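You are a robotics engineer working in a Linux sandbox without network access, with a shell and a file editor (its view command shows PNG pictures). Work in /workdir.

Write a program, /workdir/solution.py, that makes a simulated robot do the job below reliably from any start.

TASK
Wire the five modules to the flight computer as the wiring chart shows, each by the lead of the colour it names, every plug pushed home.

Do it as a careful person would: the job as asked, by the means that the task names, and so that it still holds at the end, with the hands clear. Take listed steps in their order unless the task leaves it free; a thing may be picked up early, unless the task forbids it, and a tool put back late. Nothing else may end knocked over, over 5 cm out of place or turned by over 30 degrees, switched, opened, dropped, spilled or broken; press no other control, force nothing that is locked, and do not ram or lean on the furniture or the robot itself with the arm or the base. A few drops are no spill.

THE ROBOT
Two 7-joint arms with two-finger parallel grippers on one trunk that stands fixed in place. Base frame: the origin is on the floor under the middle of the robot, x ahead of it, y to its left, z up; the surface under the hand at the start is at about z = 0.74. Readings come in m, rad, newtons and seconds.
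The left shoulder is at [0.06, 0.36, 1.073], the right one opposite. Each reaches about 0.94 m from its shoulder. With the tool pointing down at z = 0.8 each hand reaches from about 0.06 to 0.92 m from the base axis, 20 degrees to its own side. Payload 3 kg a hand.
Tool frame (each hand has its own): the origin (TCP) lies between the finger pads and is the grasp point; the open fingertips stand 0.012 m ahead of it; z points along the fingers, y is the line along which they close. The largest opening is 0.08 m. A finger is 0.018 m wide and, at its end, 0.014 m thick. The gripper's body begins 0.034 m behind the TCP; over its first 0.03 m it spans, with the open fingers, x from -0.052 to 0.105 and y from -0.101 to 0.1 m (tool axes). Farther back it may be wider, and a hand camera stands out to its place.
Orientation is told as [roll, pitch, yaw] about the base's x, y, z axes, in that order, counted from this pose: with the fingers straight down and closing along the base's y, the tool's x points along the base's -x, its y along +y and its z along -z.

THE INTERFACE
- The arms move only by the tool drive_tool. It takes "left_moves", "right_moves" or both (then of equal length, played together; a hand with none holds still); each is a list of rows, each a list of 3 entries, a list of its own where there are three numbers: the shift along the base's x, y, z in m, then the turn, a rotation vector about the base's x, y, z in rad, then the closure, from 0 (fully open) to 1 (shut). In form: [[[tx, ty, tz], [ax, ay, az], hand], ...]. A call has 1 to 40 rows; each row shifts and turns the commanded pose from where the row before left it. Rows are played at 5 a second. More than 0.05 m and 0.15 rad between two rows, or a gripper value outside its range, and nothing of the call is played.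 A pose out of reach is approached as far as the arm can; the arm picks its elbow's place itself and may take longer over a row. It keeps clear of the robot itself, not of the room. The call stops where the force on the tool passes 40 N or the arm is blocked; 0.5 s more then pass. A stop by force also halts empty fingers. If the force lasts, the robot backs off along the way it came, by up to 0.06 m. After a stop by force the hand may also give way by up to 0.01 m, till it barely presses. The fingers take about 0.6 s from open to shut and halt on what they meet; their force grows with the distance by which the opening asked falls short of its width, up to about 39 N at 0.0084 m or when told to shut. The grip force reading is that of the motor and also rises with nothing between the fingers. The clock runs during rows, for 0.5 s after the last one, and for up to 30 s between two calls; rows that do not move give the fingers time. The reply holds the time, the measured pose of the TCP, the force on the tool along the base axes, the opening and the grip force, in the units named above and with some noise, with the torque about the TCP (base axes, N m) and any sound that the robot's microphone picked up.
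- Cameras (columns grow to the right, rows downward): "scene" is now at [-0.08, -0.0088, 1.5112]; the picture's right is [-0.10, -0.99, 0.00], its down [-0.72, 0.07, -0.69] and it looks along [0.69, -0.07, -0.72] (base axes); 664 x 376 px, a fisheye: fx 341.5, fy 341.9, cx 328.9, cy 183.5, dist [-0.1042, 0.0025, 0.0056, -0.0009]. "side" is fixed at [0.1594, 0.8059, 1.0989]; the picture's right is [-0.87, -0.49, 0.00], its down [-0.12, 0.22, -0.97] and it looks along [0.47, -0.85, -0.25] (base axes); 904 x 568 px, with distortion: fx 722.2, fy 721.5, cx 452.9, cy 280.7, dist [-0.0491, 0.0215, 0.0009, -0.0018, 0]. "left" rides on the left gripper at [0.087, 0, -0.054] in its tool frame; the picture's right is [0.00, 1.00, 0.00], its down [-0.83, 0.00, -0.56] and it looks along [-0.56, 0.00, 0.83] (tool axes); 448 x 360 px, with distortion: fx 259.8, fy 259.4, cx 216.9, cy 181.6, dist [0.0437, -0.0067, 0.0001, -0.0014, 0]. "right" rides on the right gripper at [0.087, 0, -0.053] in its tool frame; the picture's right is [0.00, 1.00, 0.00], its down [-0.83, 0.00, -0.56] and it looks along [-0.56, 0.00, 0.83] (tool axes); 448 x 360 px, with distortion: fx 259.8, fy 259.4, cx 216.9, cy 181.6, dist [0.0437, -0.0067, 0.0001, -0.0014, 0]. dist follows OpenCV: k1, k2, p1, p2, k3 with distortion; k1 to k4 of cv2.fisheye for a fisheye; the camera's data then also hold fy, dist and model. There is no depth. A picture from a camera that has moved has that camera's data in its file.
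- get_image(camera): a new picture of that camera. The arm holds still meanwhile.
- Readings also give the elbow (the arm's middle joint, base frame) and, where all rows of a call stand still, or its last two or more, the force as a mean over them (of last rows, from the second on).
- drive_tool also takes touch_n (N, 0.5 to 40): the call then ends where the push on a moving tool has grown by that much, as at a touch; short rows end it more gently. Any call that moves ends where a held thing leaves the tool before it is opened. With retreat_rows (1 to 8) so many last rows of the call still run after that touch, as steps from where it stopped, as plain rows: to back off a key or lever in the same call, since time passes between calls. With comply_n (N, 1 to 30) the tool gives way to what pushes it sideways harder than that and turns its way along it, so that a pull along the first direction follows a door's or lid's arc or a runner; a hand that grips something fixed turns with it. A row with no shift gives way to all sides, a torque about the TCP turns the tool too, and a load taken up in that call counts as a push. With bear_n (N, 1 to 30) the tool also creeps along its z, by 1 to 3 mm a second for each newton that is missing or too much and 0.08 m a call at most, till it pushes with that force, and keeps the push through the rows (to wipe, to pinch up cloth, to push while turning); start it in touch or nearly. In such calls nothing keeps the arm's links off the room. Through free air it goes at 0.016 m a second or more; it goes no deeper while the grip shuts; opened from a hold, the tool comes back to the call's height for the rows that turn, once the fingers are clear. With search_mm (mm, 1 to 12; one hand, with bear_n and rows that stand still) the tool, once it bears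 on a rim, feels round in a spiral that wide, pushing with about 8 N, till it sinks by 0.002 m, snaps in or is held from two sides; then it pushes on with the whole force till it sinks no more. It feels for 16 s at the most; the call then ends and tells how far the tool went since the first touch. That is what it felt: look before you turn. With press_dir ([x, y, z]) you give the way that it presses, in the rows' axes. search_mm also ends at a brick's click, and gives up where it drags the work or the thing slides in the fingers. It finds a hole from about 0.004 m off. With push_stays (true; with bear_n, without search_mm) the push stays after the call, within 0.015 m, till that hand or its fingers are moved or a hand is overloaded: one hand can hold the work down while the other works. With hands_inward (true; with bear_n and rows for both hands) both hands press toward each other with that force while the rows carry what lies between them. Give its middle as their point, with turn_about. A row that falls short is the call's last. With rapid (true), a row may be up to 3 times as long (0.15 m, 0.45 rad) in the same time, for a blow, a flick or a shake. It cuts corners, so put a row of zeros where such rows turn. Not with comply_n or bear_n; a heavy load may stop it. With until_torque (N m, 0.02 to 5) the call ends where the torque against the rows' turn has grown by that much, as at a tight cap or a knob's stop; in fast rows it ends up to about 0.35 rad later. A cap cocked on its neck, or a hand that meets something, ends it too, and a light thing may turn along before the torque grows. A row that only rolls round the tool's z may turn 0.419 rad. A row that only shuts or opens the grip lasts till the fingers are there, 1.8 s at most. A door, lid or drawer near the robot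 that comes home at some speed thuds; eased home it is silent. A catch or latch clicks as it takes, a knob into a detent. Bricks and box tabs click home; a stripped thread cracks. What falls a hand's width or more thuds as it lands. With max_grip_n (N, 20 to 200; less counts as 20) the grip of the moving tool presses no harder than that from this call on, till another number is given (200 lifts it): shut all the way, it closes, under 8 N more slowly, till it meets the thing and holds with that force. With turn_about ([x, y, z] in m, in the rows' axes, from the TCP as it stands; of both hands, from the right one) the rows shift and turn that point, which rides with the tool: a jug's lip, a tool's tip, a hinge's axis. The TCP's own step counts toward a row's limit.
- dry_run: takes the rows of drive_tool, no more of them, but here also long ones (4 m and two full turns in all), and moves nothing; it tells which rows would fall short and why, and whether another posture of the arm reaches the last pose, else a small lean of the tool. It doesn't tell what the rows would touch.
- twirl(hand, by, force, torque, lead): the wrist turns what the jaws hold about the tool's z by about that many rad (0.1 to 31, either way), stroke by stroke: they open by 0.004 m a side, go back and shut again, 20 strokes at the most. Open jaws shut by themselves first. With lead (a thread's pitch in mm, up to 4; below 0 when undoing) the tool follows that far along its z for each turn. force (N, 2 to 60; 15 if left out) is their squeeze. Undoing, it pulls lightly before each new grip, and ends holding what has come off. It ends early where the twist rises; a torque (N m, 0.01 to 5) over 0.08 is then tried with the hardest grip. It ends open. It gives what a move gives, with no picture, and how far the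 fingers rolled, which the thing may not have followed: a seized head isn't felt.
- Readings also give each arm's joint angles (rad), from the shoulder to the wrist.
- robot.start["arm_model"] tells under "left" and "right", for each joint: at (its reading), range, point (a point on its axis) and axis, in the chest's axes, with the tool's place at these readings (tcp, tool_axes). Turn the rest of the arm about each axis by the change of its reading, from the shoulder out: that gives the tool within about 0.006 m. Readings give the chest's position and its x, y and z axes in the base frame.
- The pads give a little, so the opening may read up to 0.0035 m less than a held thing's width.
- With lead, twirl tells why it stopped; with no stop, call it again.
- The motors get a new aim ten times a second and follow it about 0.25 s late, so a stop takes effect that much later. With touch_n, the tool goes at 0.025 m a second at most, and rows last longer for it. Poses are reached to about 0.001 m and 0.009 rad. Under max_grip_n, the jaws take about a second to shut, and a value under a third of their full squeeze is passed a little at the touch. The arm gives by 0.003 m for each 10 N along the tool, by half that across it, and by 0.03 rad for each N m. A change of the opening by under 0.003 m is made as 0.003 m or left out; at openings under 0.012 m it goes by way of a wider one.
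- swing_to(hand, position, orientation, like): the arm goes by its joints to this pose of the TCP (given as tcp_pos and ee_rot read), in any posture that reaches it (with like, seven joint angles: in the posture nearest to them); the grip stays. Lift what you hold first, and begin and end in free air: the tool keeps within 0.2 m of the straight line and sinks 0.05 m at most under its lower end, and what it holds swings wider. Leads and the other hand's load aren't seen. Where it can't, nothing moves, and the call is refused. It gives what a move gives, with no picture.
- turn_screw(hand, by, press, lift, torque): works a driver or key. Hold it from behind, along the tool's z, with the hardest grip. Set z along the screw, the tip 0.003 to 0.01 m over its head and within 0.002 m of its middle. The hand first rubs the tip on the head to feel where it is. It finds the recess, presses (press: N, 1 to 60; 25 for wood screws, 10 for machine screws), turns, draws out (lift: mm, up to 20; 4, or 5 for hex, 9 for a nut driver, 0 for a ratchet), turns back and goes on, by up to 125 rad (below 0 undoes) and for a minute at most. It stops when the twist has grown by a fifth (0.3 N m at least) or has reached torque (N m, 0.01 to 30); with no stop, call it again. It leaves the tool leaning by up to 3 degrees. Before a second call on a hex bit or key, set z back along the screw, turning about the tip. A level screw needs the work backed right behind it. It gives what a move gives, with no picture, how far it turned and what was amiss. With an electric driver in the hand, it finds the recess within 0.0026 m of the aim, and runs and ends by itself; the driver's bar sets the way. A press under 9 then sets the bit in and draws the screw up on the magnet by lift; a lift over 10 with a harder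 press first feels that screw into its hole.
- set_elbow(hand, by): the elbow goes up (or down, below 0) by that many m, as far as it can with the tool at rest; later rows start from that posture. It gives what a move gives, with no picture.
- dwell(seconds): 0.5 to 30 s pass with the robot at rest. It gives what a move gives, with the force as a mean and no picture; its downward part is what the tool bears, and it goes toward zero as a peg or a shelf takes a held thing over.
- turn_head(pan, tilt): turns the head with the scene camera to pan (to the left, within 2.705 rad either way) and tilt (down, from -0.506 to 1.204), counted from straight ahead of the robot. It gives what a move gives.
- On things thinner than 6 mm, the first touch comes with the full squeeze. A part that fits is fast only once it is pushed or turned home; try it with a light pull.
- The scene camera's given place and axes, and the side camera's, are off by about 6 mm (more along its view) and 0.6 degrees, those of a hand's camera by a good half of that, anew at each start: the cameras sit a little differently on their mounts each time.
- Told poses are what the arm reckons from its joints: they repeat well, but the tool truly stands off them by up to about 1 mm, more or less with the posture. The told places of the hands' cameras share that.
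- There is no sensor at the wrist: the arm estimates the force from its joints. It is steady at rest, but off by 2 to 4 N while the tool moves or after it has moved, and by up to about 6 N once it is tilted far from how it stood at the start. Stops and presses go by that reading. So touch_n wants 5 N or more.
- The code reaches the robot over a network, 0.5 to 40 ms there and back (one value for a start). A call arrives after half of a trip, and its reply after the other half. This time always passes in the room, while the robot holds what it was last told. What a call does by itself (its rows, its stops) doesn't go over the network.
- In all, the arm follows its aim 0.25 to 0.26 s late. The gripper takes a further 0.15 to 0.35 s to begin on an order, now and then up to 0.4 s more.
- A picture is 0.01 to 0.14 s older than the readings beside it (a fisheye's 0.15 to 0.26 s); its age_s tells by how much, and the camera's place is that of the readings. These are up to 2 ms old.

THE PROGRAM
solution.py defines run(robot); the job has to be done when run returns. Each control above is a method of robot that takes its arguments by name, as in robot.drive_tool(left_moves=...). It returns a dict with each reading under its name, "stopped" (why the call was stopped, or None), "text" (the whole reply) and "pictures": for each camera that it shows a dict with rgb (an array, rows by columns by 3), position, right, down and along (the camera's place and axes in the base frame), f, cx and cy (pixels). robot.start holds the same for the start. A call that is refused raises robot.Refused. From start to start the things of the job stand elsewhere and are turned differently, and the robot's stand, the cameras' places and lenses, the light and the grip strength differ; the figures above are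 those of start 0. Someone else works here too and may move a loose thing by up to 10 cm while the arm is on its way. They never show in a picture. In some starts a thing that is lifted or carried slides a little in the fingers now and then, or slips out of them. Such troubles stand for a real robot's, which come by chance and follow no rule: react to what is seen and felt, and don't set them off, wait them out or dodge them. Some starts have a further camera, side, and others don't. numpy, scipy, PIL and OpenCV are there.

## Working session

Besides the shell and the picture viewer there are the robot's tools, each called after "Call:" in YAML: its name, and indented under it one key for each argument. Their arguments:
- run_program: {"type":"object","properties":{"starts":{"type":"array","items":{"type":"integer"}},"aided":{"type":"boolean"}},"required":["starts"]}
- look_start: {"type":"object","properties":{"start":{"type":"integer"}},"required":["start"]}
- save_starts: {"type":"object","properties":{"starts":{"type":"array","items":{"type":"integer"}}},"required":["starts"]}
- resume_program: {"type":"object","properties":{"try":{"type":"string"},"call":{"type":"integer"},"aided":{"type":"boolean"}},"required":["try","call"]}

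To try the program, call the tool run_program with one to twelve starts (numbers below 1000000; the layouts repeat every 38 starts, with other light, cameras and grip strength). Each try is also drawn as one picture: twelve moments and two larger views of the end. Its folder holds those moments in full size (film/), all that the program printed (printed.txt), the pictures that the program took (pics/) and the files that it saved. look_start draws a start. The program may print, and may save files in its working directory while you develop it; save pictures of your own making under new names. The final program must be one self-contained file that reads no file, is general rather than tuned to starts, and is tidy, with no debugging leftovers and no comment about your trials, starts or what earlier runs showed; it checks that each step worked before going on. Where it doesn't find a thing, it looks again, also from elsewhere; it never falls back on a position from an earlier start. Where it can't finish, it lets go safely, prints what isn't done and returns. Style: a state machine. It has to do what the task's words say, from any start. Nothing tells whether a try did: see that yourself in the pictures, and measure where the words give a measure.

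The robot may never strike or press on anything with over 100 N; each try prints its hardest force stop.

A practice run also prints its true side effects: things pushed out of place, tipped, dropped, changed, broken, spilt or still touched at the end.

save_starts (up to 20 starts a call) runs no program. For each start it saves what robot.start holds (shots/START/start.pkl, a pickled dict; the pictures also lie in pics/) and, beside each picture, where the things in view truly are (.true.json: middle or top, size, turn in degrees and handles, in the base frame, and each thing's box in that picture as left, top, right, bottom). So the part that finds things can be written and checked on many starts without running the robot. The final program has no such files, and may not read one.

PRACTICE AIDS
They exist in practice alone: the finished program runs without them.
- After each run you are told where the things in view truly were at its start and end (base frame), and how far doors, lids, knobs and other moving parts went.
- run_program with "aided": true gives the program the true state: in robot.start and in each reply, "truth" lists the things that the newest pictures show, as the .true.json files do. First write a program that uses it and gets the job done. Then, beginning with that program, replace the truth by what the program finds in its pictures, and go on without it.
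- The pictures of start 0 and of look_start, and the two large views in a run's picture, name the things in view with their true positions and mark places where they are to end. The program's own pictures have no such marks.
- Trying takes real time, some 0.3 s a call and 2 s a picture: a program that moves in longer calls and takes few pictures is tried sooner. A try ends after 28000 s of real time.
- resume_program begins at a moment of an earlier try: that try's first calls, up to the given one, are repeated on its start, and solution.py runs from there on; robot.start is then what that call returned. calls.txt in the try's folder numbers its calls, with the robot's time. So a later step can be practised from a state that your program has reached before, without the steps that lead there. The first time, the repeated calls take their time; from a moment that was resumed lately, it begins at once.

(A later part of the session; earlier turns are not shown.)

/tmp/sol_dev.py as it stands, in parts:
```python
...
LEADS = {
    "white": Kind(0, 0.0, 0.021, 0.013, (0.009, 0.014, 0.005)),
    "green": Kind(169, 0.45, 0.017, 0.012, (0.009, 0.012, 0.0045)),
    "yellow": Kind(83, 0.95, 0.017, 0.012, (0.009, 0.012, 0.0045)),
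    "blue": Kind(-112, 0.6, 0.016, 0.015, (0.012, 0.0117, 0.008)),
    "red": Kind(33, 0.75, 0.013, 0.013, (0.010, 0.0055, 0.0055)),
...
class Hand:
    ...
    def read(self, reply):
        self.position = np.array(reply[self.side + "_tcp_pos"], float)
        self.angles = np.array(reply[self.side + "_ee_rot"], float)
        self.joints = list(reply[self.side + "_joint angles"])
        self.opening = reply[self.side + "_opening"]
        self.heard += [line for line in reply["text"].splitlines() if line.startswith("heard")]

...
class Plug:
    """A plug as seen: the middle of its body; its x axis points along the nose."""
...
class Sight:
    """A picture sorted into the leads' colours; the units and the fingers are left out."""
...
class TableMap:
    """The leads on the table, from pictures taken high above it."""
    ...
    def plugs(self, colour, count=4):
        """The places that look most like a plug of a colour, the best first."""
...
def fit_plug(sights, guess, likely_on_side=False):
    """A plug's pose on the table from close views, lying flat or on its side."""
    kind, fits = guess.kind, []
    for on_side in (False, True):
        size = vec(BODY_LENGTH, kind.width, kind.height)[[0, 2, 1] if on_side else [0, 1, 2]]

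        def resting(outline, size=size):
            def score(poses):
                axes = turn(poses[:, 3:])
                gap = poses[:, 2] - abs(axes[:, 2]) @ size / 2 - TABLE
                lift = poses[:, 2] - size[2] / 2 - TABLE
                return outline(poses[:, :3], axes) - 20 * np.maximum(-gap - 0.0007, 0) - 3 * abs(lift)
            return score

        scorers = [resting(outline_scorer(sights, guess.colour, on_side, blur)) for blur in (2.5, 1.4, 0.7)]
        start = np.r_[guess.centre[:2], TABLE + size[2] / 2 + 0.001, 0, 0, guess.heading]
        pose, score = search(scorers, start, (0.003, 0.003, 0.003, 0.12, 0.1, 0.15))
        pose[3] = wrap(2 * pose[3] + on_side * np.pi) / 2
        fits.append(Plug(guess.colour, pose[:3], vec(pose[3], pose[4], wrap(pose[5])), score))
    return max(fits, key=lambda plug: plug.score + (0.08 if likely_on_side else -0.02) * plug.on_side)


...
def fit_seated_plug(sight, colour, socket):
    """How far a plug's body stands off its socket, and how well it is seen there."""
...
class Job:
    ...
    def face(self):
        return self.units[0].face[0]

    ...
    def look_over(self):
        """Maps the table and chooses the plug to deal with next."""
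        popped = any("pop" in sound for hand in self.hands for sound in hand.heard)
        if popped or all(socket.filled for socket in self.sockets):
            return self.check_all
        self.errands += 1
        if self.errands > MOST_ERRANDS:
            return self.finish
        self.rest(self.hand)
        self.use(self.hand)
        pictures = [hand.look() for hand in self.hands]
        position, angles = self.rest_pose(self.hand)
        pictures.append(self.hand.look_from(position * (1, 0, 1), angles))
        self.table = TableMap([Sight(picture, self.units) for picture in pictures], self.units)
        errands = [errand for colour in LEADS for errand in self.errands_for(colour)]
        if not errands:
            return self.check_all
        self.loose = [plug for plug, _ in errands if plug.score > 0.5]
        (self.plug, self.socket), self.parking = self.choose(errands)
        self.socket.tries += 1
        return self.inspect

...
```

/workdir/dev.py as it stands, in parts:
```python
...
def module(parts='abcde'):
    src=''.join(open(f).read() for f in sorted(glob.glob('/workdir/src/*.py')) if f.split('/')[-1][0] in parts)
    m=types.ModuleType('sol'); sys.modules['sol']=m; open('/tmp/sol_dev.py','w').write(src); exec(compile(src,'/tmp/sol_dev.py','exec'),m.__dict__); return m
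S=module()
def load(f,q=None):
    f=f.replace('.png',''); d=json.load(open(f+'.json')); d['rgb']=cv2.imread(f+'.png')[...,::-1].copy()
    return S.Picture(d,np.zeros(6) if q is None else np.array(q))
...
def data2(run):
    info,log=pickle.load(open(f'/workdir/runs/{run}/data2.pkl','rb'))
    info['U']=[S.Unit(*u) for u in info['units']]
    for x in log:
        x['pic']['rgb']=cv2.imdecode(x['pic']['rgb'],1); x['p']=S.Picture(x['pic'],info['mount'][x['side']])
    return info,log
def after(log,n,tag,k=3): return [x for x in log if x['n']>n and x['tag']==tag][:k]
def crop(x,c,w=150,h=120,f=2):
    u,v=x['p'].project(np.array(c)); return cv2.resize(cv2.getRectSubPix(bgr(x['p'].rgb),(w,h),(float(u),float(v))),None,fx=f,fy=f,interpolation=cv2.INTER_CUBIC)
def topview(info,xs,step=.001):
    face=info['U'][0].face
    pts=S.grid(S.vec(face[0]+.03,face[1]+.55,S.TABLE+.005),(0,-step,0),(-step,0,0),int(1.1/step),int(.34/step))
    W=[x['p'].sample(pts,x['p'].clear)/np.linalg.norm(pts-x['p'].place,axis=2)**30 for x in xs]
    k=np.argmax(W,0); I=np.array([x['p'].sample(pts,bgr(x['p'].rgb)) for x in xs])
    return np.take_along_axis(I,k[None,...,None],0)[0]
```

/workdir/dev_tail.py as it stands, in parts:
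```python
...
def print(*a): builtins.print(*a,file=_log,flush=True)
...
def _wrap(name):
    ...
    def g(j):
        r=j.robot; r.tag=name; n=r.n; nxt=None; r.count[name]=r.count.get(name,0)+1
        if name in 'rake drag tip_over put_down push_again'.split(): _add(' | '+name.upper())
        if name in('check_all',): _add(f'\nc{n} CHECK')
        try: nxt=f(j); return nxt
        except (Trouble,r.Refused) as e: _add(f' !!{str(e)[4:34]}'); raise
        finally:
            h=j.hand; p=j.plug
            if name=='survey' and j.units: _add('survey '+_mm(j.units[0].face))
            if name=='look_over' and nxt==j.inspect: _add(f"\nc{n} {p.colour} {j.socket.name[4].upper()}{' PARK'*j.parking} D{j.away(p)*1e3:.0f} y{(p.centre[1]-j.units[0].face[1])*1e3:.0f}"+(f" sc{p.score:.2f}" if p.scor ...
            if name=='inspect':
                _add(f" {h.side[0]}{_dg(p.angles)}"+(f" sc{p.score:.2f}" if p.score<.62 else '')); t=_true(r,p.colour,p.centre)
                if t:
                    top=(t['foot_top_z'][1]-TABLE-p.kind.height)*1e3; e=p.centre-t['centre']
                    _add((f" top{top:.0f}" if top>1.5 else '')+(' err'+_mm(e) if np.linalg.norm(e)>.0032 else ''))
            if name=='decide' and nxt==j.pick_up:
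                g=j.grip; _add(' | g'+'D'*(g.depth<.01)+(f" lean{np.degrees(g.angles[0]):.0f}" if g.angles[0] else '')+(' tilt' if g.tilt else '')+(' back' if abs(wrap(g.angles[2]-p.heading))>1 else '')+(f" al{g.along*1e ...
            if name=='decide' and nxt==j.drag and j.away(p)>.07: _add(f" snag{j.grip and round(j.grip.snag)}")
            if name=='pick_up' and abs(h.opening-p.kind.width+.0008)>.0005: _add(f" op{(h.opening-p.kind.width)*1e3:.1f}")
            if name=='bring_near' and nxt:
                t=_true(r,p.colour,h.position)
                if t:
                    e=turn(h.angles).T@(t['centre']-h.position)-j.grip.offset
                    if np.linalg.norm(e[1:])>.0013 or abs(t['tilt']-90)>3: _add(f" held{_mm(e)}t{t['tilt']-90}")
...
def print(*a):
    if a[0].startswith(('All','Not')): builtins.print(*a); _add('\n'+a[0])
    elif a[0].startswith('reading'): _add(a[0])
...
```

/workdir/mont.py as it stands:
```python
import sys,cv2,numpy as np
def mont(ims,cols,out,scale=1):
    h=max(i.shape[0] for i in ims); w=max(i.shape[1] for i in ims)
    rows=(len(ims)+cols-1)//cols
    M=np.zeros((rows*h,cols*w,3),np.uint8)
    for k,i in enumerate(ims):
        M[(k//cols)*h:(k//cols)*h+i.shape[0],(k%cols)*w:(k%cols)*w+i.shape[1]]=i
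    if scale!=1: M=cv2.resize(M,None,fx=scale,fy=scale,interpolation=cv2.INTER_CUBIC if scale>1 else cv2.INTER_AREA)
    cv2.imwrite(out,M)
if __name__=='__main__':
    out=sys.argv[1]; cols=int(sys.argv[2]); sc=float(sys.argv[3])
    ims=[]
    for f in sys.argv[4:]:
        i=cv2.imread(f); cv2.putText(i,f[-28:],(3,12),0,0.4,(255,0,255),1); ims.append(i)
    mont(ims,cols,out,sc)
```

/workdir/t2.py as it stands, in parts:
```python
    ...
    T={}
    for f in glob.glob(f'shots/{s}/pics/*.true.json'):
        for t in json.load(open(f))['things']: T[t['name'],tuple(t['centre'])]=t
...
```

View /tmp/a.png

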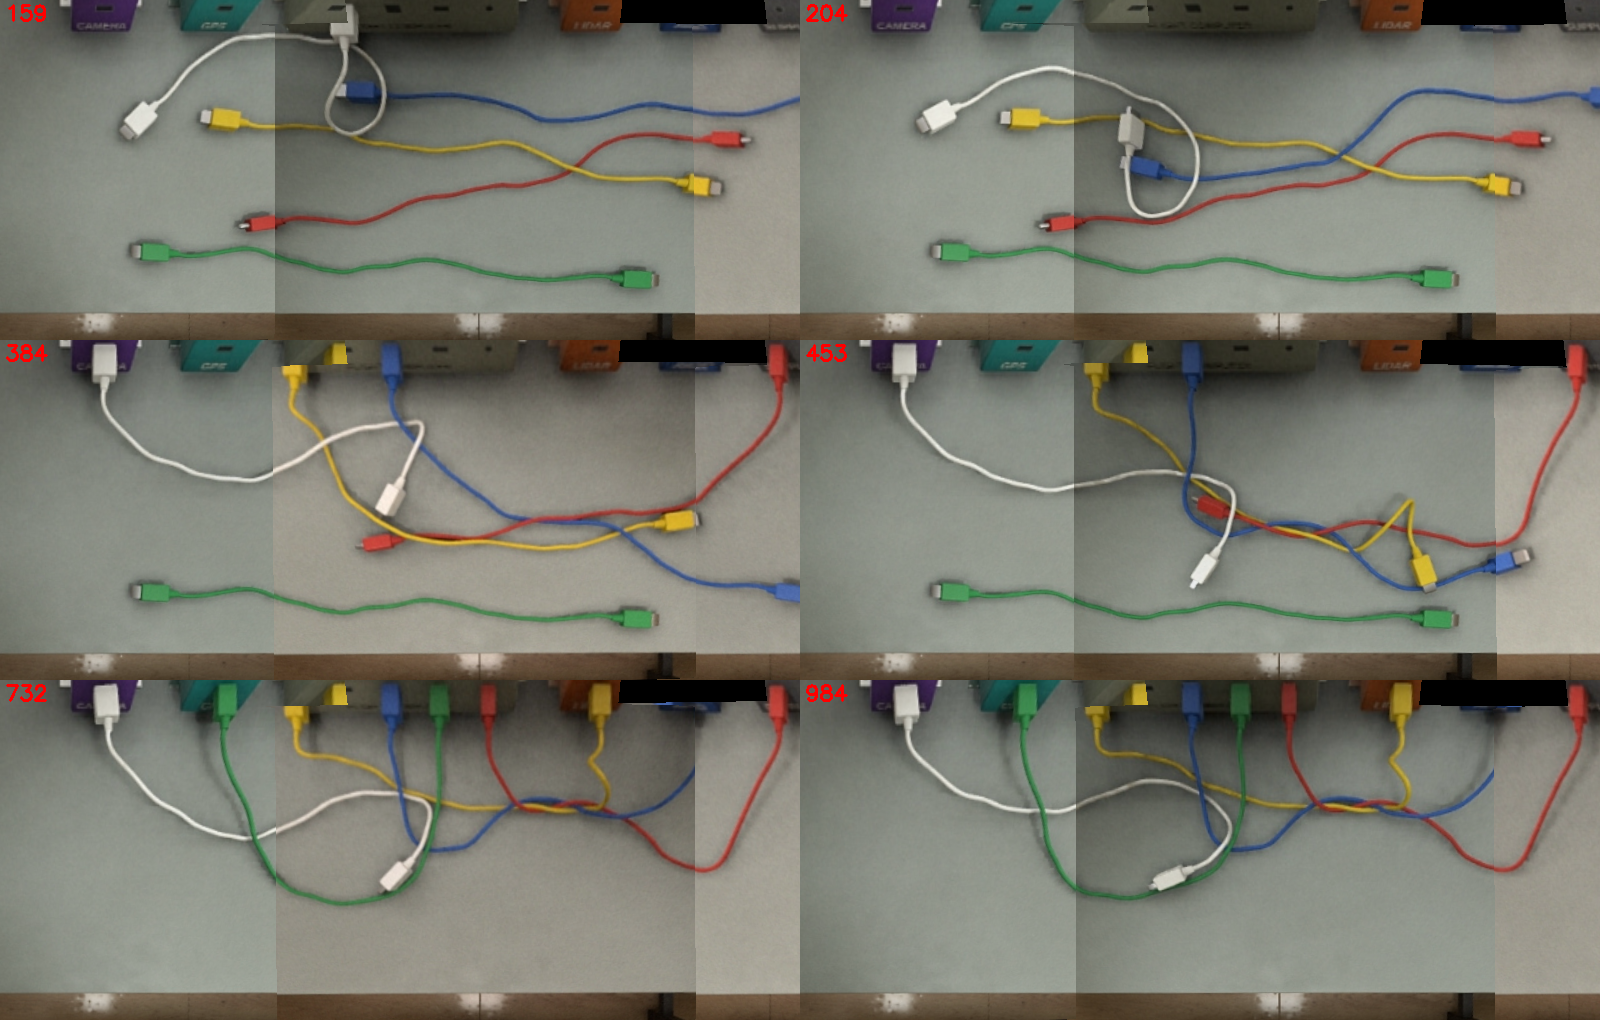

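View /tmp/b.png

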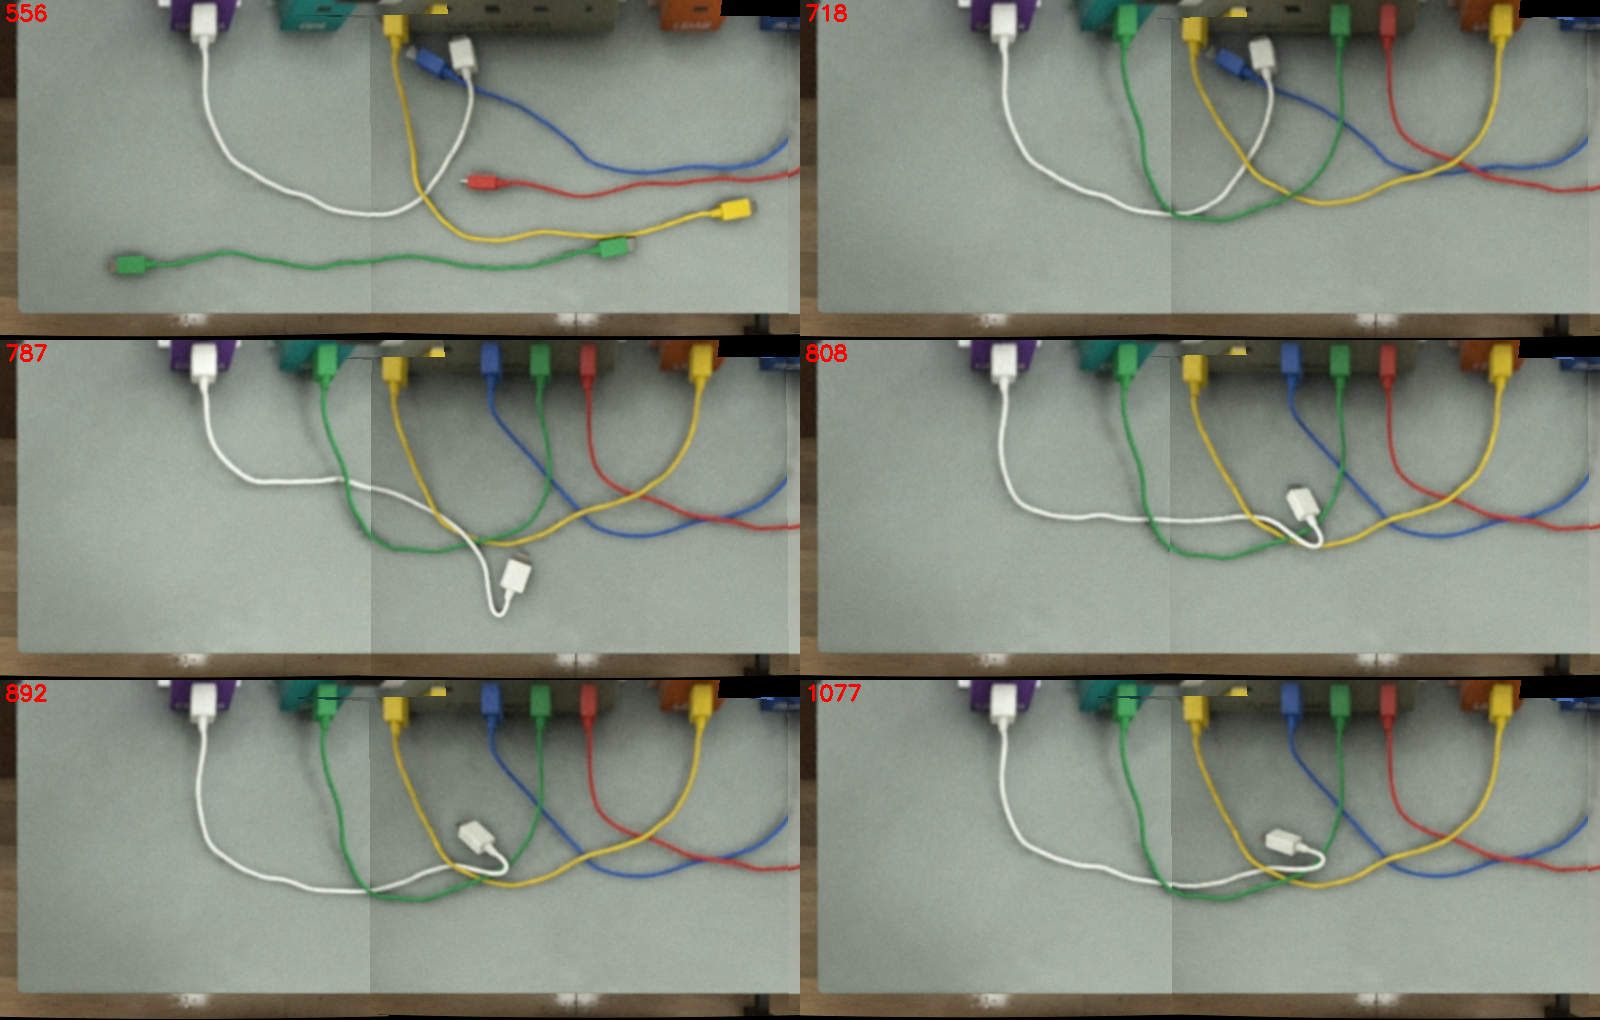

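```bash
cd /workdir
python3 - <<E
from dev import *
import multiprocessing as mp
def f(s):
    info,log=data2(f'025_start{s}'); U=info['U']; face=U[0].face; out=[]
    xs=[x for x in log if x['tag']=='look_over']
    for i in range(0,len(xs)-2,3):
        T=S.TableMap([S.Sight(x['p'],U) for x in xs[i:i+3]],U)
        tr={}
        for x in xs[i:i+3]:
            for t in x['truth']:
                if t['name'].endswith(' plug'): tr[(t['name'],tuple(np.round(t['centre'],2)))]=t
        for c in S.LEADS:
            tp=[np.array(t['centre']) for t in tr.values() if t['name']==c+' plug']
            seat=[p for p in tp if p[2]>.768 and p[0]>face[0]-.025]; loose=[p for p in tp if not(p[2]>.768 and p[0]>face[0]-.025)]
            cand=[p for p in T.plugs(c) if all(np.linalg.norm(p.centre[:2]-q[:2])>.035 for q in seat)]
            for p in loose:
                m=[q for q in cand if np.linalg.norm(q.centre[:2]-p[:2])<.015]
                out.append((s,xs[i]['n'],c,1,m[0].score if m else 0,round((face[0]-p[0])*1e3),round((p[1]-face[1])*1e3)))
            for q in cand[:len(loose)+1]:
                if all(np.linalg.norm(q.centre[:2]-p[:2])>.015 for p in loose): out.append((s,xs[i]['n'],c,0,q.score,round((face[0]-q.centre[0])*1e3),round((q.centre[1]-face[1])*1e3)))
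    return out
R=sum(mp.Pool(4).map(f,[1,4,13,15,16,17,19,20,26,37]),[])
for c in S.LEADS:
    t=[r[4] for r in R if r[2]==c and r[3]]; n=[r[4] for r in R if r[2]==c and not r[3]]
    print(c,len(t),np.percentile(t,[0,1,5,20,50]).round(2),len(n),np.percentile(n,[50,90,99,100]).round(2))
seen=set()
for r in R:
    if (r[3] and r[4]<.52) or (not r[3] and r[4]>.45):
        k=(r[0],r[2],r[3],r[5]//15,r[6]//15)
        if k not in seen: seen.add(k); print(r[:4],round(r[4],2),r[5:])
E
nproc
```

```text
white 288 [0.58 0.64 0.69 0.87 0.91] 273 [0.36 0.42 0.59 0.61]
green 388 [0.   0.   0.76 0.79 0.84] 288 [0.38 0.4  0.42 0.45]
yellow 281 [0.52 0.63 0.64 0.73 0.83] 280 [0.34 0.39 0.41 0.43]
blue 231 [0.53 0.57 0.66 0.81 0.86] 280 [0.37 0.39 0.42 0.43]
red 338 [0.   0.   0.61 0.73 0.82] 283 [0.41 0.48 0.5  0.6 ]
(1, 83, 'red', 0) 0.48 (186, 114)
(1, 495, 'red', 0) 0.46 (234, -102)
(1, 516, 'red', 0) 0.46 (236, -78)
(1, 541, 'red', 0) 0.45 (207, -102)
(1, 598, 'red', 0) 0.45 (225, -150)
(4, 156, 'red', 0) 0.53 (262, 85)
(4, 275, 'red', 1) 0 (271, 106)
(4, 275, 'red', 0) 0.6 (262, 92)
(4, 275, 'red', 0) 0.45 (276, 121)
(13, 348, 'red', 0) 0.45 (189, -13)
(15, 83, 'white', 0) 0.51 (287, -335)
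(15, 332, 'white', 0) 0.51 (291, -330)
(16, 89, 'red', 0) 0.46 (210, 152)
(16, 109, 'red', 0) 0.46 (201, 152)
(17, 743, 'white', 0) 0.45 (243, 31)
(19, 106, 'red', 0) 0.46 (166, -386)
(19, 152, 'white', 0) 0.45 (267, 474)
(19, 352, 'white', 0) 0.47 (290, -327)
(19, 418, 'red', 0) 0.45 (209, 34)
(19, 516, 'red', 0) 0.48 (200, -20)
(20, 84, 'red', 0) 0.47 (222, 52)
(20, 550, 'green', 1) 0 (25, 182)
(20, 572, 'red', 0) 0.46 (206, -53)
(26, 84, 'red', 0) 0.48 (194, 83)
(26, 213, 'white', 0) 0.49 (54, 61)
(26, 274, 'yellow', 1) 0.52 (122, -255)
(26, 464, 'red', 0) 0.46 (201, 85)
(26, 508, 'red', 0) 0.47 (213, -16)
(26, 558, 'red', 0) 0.48 (212, -13)
(26, 583, 'red', 1) 0 (277, -447)
(26, 583, 'red', 0) 0.46 (264, -436)
(26, 664, 'red', 0) 0.46 (264, -434)
(37, 176, 'red', 0) 0.46 (194, -45)
2
```

```bash
cd /workdir; python3 - <<E
from dev import *
rows=[]
for s,n in ((1,595),(1,628),(13,508),(17,296),(20,593)):
    info,log=data2(f'025_start{s}')
    xs=after(log,n,'inspect'); c=xs[0]['plug']['centre']
    lo=after(log,n,'look_over')
    rows.append(np.hstack([crop(x,c,110,80,3) for x in xs]+[crop(lo[2],c,66,48,5)]))
cv2.imwrite('/tmp/a.png',np.vstack(rows))
E
```

```text
(no output)
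```

View /tmp/a.png

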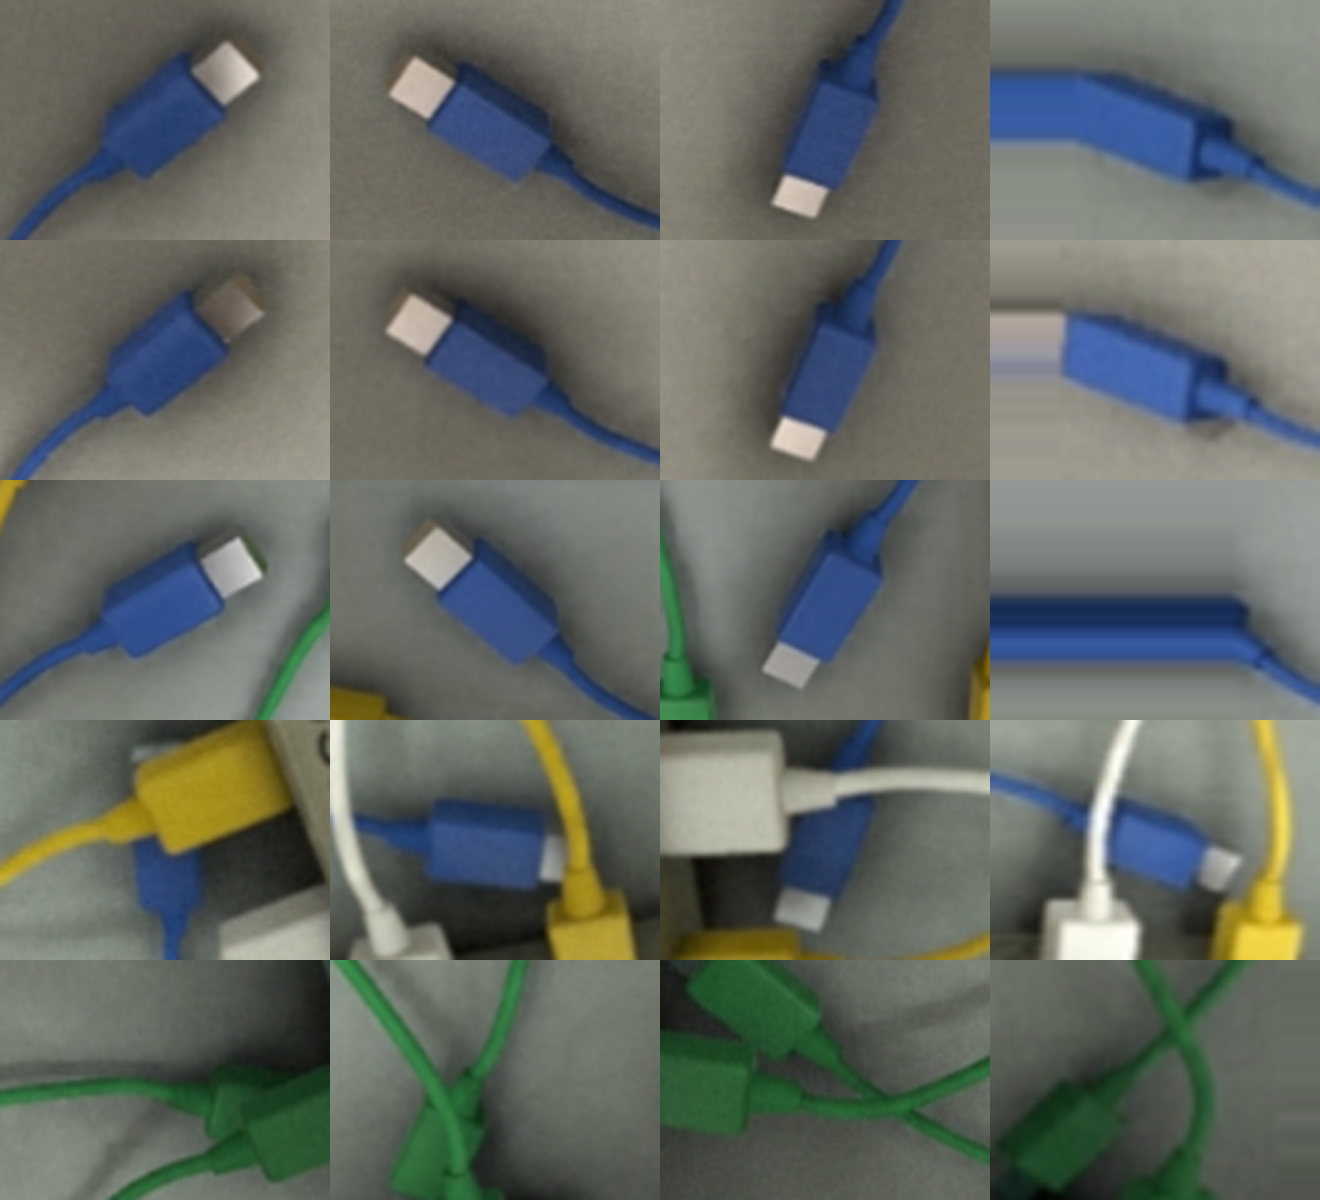

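```bash
cd /workdir; python3 - <<E
from dev import *
R=[];ims=[]
for s in [1,4,13,15,16,17,19,20,26,37]:
    info,log=data2(f'025_start{s}'); U=info['U']
    for x in log:
        if x['tag']!='check_all': continue
        yaw=x['ang'][2]; y=x['pos'][1]-.05*np.sign(yaw)
        col,pl=min(info['sockets'],key=lambda k:abs(list(k[1].values())[0][1]-y)); pl=pl[x['side']]
        g,sc=S.fit_seated_plug(S.Sight(x['p'],[]),col,pl)
        t=[t for t in x['truth'] if t['name']==col+' plug' and np.linalg.norm(np.array(t['centre'])-pl+(.014,0,0))<.015]
        tg=None
        if t: tg=(round(U[0].face[0]*200)/200-t[0]['centre'][0]-dict(blue=.013,red=.014).get(col,.015))*1e3
        mod=abs(pl[1]-U[0].face[1])>.12
        R.append((s,x['n'],col,mod,g*1e3,sc,tg))
        if (tg is None and sc>.24) or (tg is not None and (sc<.47 or abs(g*1e3-tg)>1.5)):
            print(s,x['n'],col,mod,round(g*1e3,1),round(sc,2),tg and round(tg,1)); ims.append(crop(x,pl-(.016,0,0),100,80,3))
for c in S.LEADS:
  for m in (0,1):
    a=np.array([(r[4]-r[6],r[5]) for r in R if r[2]==c and r[3]==m and r[6] is not None]); print(c,m,len(a),a[:,0].mean().round(1),a[:,0].std().round(1),a[:,1].min().round(2))
while len(ims)%5: ims.append(ims[0]*0)
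cv2.imwrite('/tmp/a.png',np.vstack([np.hstack(ims[i:i+5]) for i in range(0,len(ims),5)]))
info,log=data2('025_start17')
ims=[]
for n in (80,126,203,296):
    xs=after(log,n,'look_over'); im=topview(info,xs)[:,200:1000].copy(); cv2.putText(im,str(n),(5,20),0,.7,(0,0,255),2); ims.append(im)
cv2.imwrite('/tmp/b.png',np.vstack([np.hstack(ims[i:i+2]) for i in (0,2)]))
E
```

```text
17 362 white False 8.9 0.24 None
17 445 white False 12.7 0.25 None
17 447 yellow False -0.7 0.46 0.0
20 498 green True 4.3 0.22 3.0
20 546 green True -1.5 0.44 0.0
20 675 green True 6.2 0.46 5.0
20 703 green True 0.4 0.38 0.0
white 0 13 0.7 0.4 0.74
white 1 12 -0.1 0.5 0.73
green 0 8 0.3 0.6 0.52
green 1 12 0.1 0.8 0.22
yellow 0 16 0.1 0.4 0.46
yellow 1 14 0.0 0.5 0.49
blue 0 13 -0.0 0.4 0.54
blue 1 17 0.4 0.4 0.52
red 0 11 -0.3 0.3 0.54
red 1 16 -0.6 0.4 0.56
```

View /tmp/a.png

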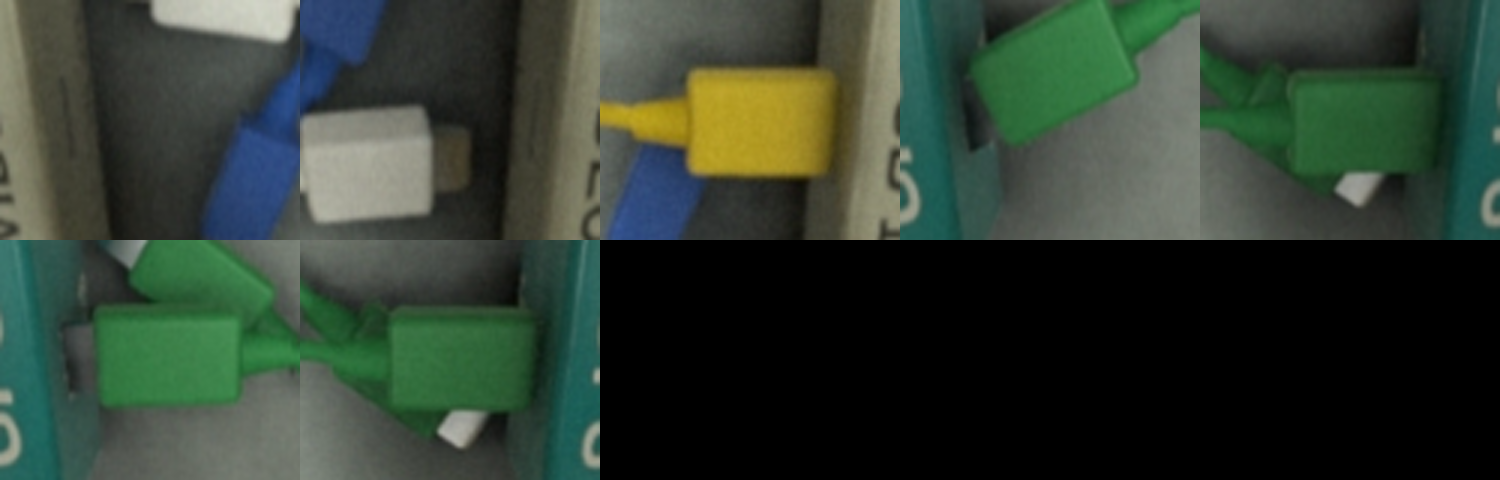

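View /tmp/b.png

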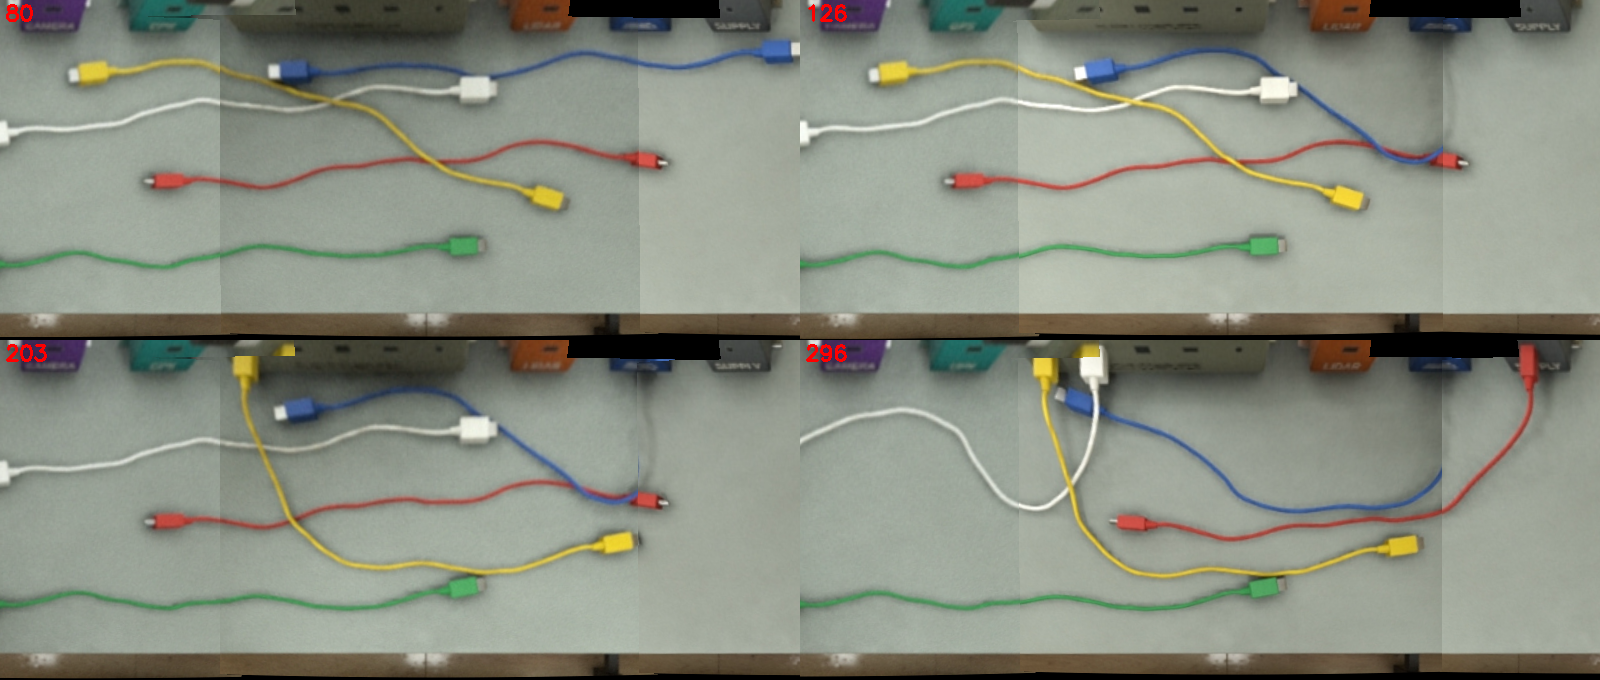

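```bash
cd /workdir; ls shots | tr '\n' ' '; python3 - <<E
from dev import *
for s in range(38):
    T={}
    for f in glob.glob(f'shots/{s}/pics/*.true.json')+glob.glob(f'shots/{s}/*.true.json'):
        d=json.load(open(f)); d=d if isinstance(d,list) else d.get('things',d)
        for t in d:
            if t['name'].endswith(' plug'): T[(t['name'],tuple(t['centre']))]=t
    o=[f"{t['name'][0]}{(t['foot_top_z'][1]-.74-S.LEADS[t['name'].split()[0]].height)*1e3:.1f}" for t in T.values() if t['foot_top_z'][1]-.74-S.LEADS[t['name'].split()[0]].height>.0007]
    if o: print(s,len(T),*o,end=' | ')
print()
src=open('/tmp/sol_dev.py').read().replace("    return max(fits, key=lambda plug: plug.score + (0.08","    return fits\n    return max(fits, key=lambda plug: plug.score + (0.08")
m=types.ModuleType('m2'); sys.modules['m2']=m; exec(src,m.__dict__)
for s in [1,4,13,15,16,17,19,20,26,37]:
    info,log=data2(f'025_start{s}'); U=info['U']
    xs=[x for x in log if x['tag']=='inspect']; o=[]
    for i in range(0,len(xs)-2,3):
        p=xs[i]['plug']
        if p['colour']!='blue': continue
        F=m.fit_plug([m.Sight(x['p'],U) for x in xs[i:i+3]],m.Plug('blue',p['centre'],p['angles']))
        o.append(f"{F[0].score:.2f}/{F[1].score-F[0].score:+.3f}")
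    print(s,*o)
E
```

```text
0 1 10 11 12 13 14 15 16 17 18 19 2 20 21 22 23 24 25 26 27 28 29 3 30 31 32 33 34 35 36 37 4 5 6 7 8 9 3 10 r1.0 | 7 10 w3.0 y1.0 | 8 10 y4.0 | 9 10 y1.0 | 11 10 r1.0 | 13 10 y5.0 y5.0 | 16 10 w6.0 y4.0 | 21 10 w1.0 | 26 10 g3.0 | 28 10 b6.0 | 29 10 y5.0 | 31 10 w1.0 | 34 10 w7.0 | 36 10 g3.0 | 37 10 r1.0 | 
1 0.66/-0.044 0.65/-0.041 0.71/-0.021 0.71/+0.028 0.72/+0.022 0.68/+0.011
4 0.73/-0.058 0.72/-0.061 0.65/+0.020 0.64/-0.005
13 0.74/-0.049 0.76/-0.092 0.78/-0.056 0.71/+0.018 0.73/+0.013
15 0.71/-0.040 0.70/-0.032 0.69/-0.006 0.71/-0.037
16 0.73/-0.028 0.75/-0.047 0.74/-0.061 0.75/-0.042 0.74/-0.025
17 0.75/-0.029 0.76/-0.031 0.53/-0.039 0.57/-0.043 0.57/-0.049 0.54/-0.035 0.54/-0.028 0.59/-0.028 0.57/-0.030 0.71/-0.044
19 0.66/-0.024 0.68/-0.023 0.69/-0.027 0.71/-0.025
20 0.65/-0.072 0.76/-0.072 0.74/-0.059 0.77/-0.049 0.73/-0.045 0.76/-0.079 0.75/-0.043
26 0.66/-0.038 0.69/-0.015 0.71/-0.008 0.61/-0.041 0.69/-0.036 0.71/-0.019
37 0.76/-0.057 0.71/-0.006 0.71/+0.008 0.72/+0.003
```

```bash
cd /workdir; python3 - <<E
from dev import *
info,log=data2('025_start17'); last=None
for x in log:
    t=[t for t in x['truth'] if t['name']=='yellow plug' and t['centre'][1]>0]
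    if t and x['n']>195:
        k=(t[0]['centre'],t[0]['yaw'],t[0].get('tilt'))
        if k!=last: print(x['n'],x['tag'],k)
        last=k
E
ls runs/025_start17; grep -n -i "pop\|heard" runs/025_start17/calls.txt | head; sed -n 196,204p runs/025_start17/calls.txt | cut -c1-200
```

```text
196 bring_near ([0.652, 0.174, 0.805], -90.0, 89)
206 look_over ([0.72, 0.173, 0.774], -91.0, 90)
242 bring_near ([0.72, 0.173, 0.774], -90.0, 90)
332 look_over ([0.72, 0.173, 0.774], -91.0, 90)
391 look_over ([0.72, 0.173, 0.774], -90.0, 90)
415 look_over ([0.72, 0.173, 0.774], -90.0, 91)
575 look_over ([0.717, 0.176, 0.773], -98.0, 93)
617 look_over ([0.717, 0.176, 0.773], -97.0, 93)
632 bring_near ([0.717, 0.175, 0.773], -96.0, 93)
658 bring_near ([0.717, 0.175, 0.773], -95.0, 93)
695 look_over ([0.717, 0.174, 0.773], -94.0, 93)
743 look_over ([0.717, 0.174, 0.773], -93.0, 92)
832 look_over ([0.717, 0.174, 0.773], -92.0, 92)
874 look_over ([0.717, 0.173, 0.773], -92.0, 92)
916 look_over ([0.717, 0.173, 0.773], -91.0, 92)
calls.txt
data2.pkl
film
film.png
log.txt
pics
printed.txt
solution.py
196 335.8 s get_image
197 339.7 s drive_tool
198 340.5 s drive_tool
199 342.5 s drive_tool
200 349.9 s drive_tool
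201 352.1 s drive_tool
202 353.4 s drive_tool
203 354.8 s drive_tool
204 355.8 s drive_tool
```

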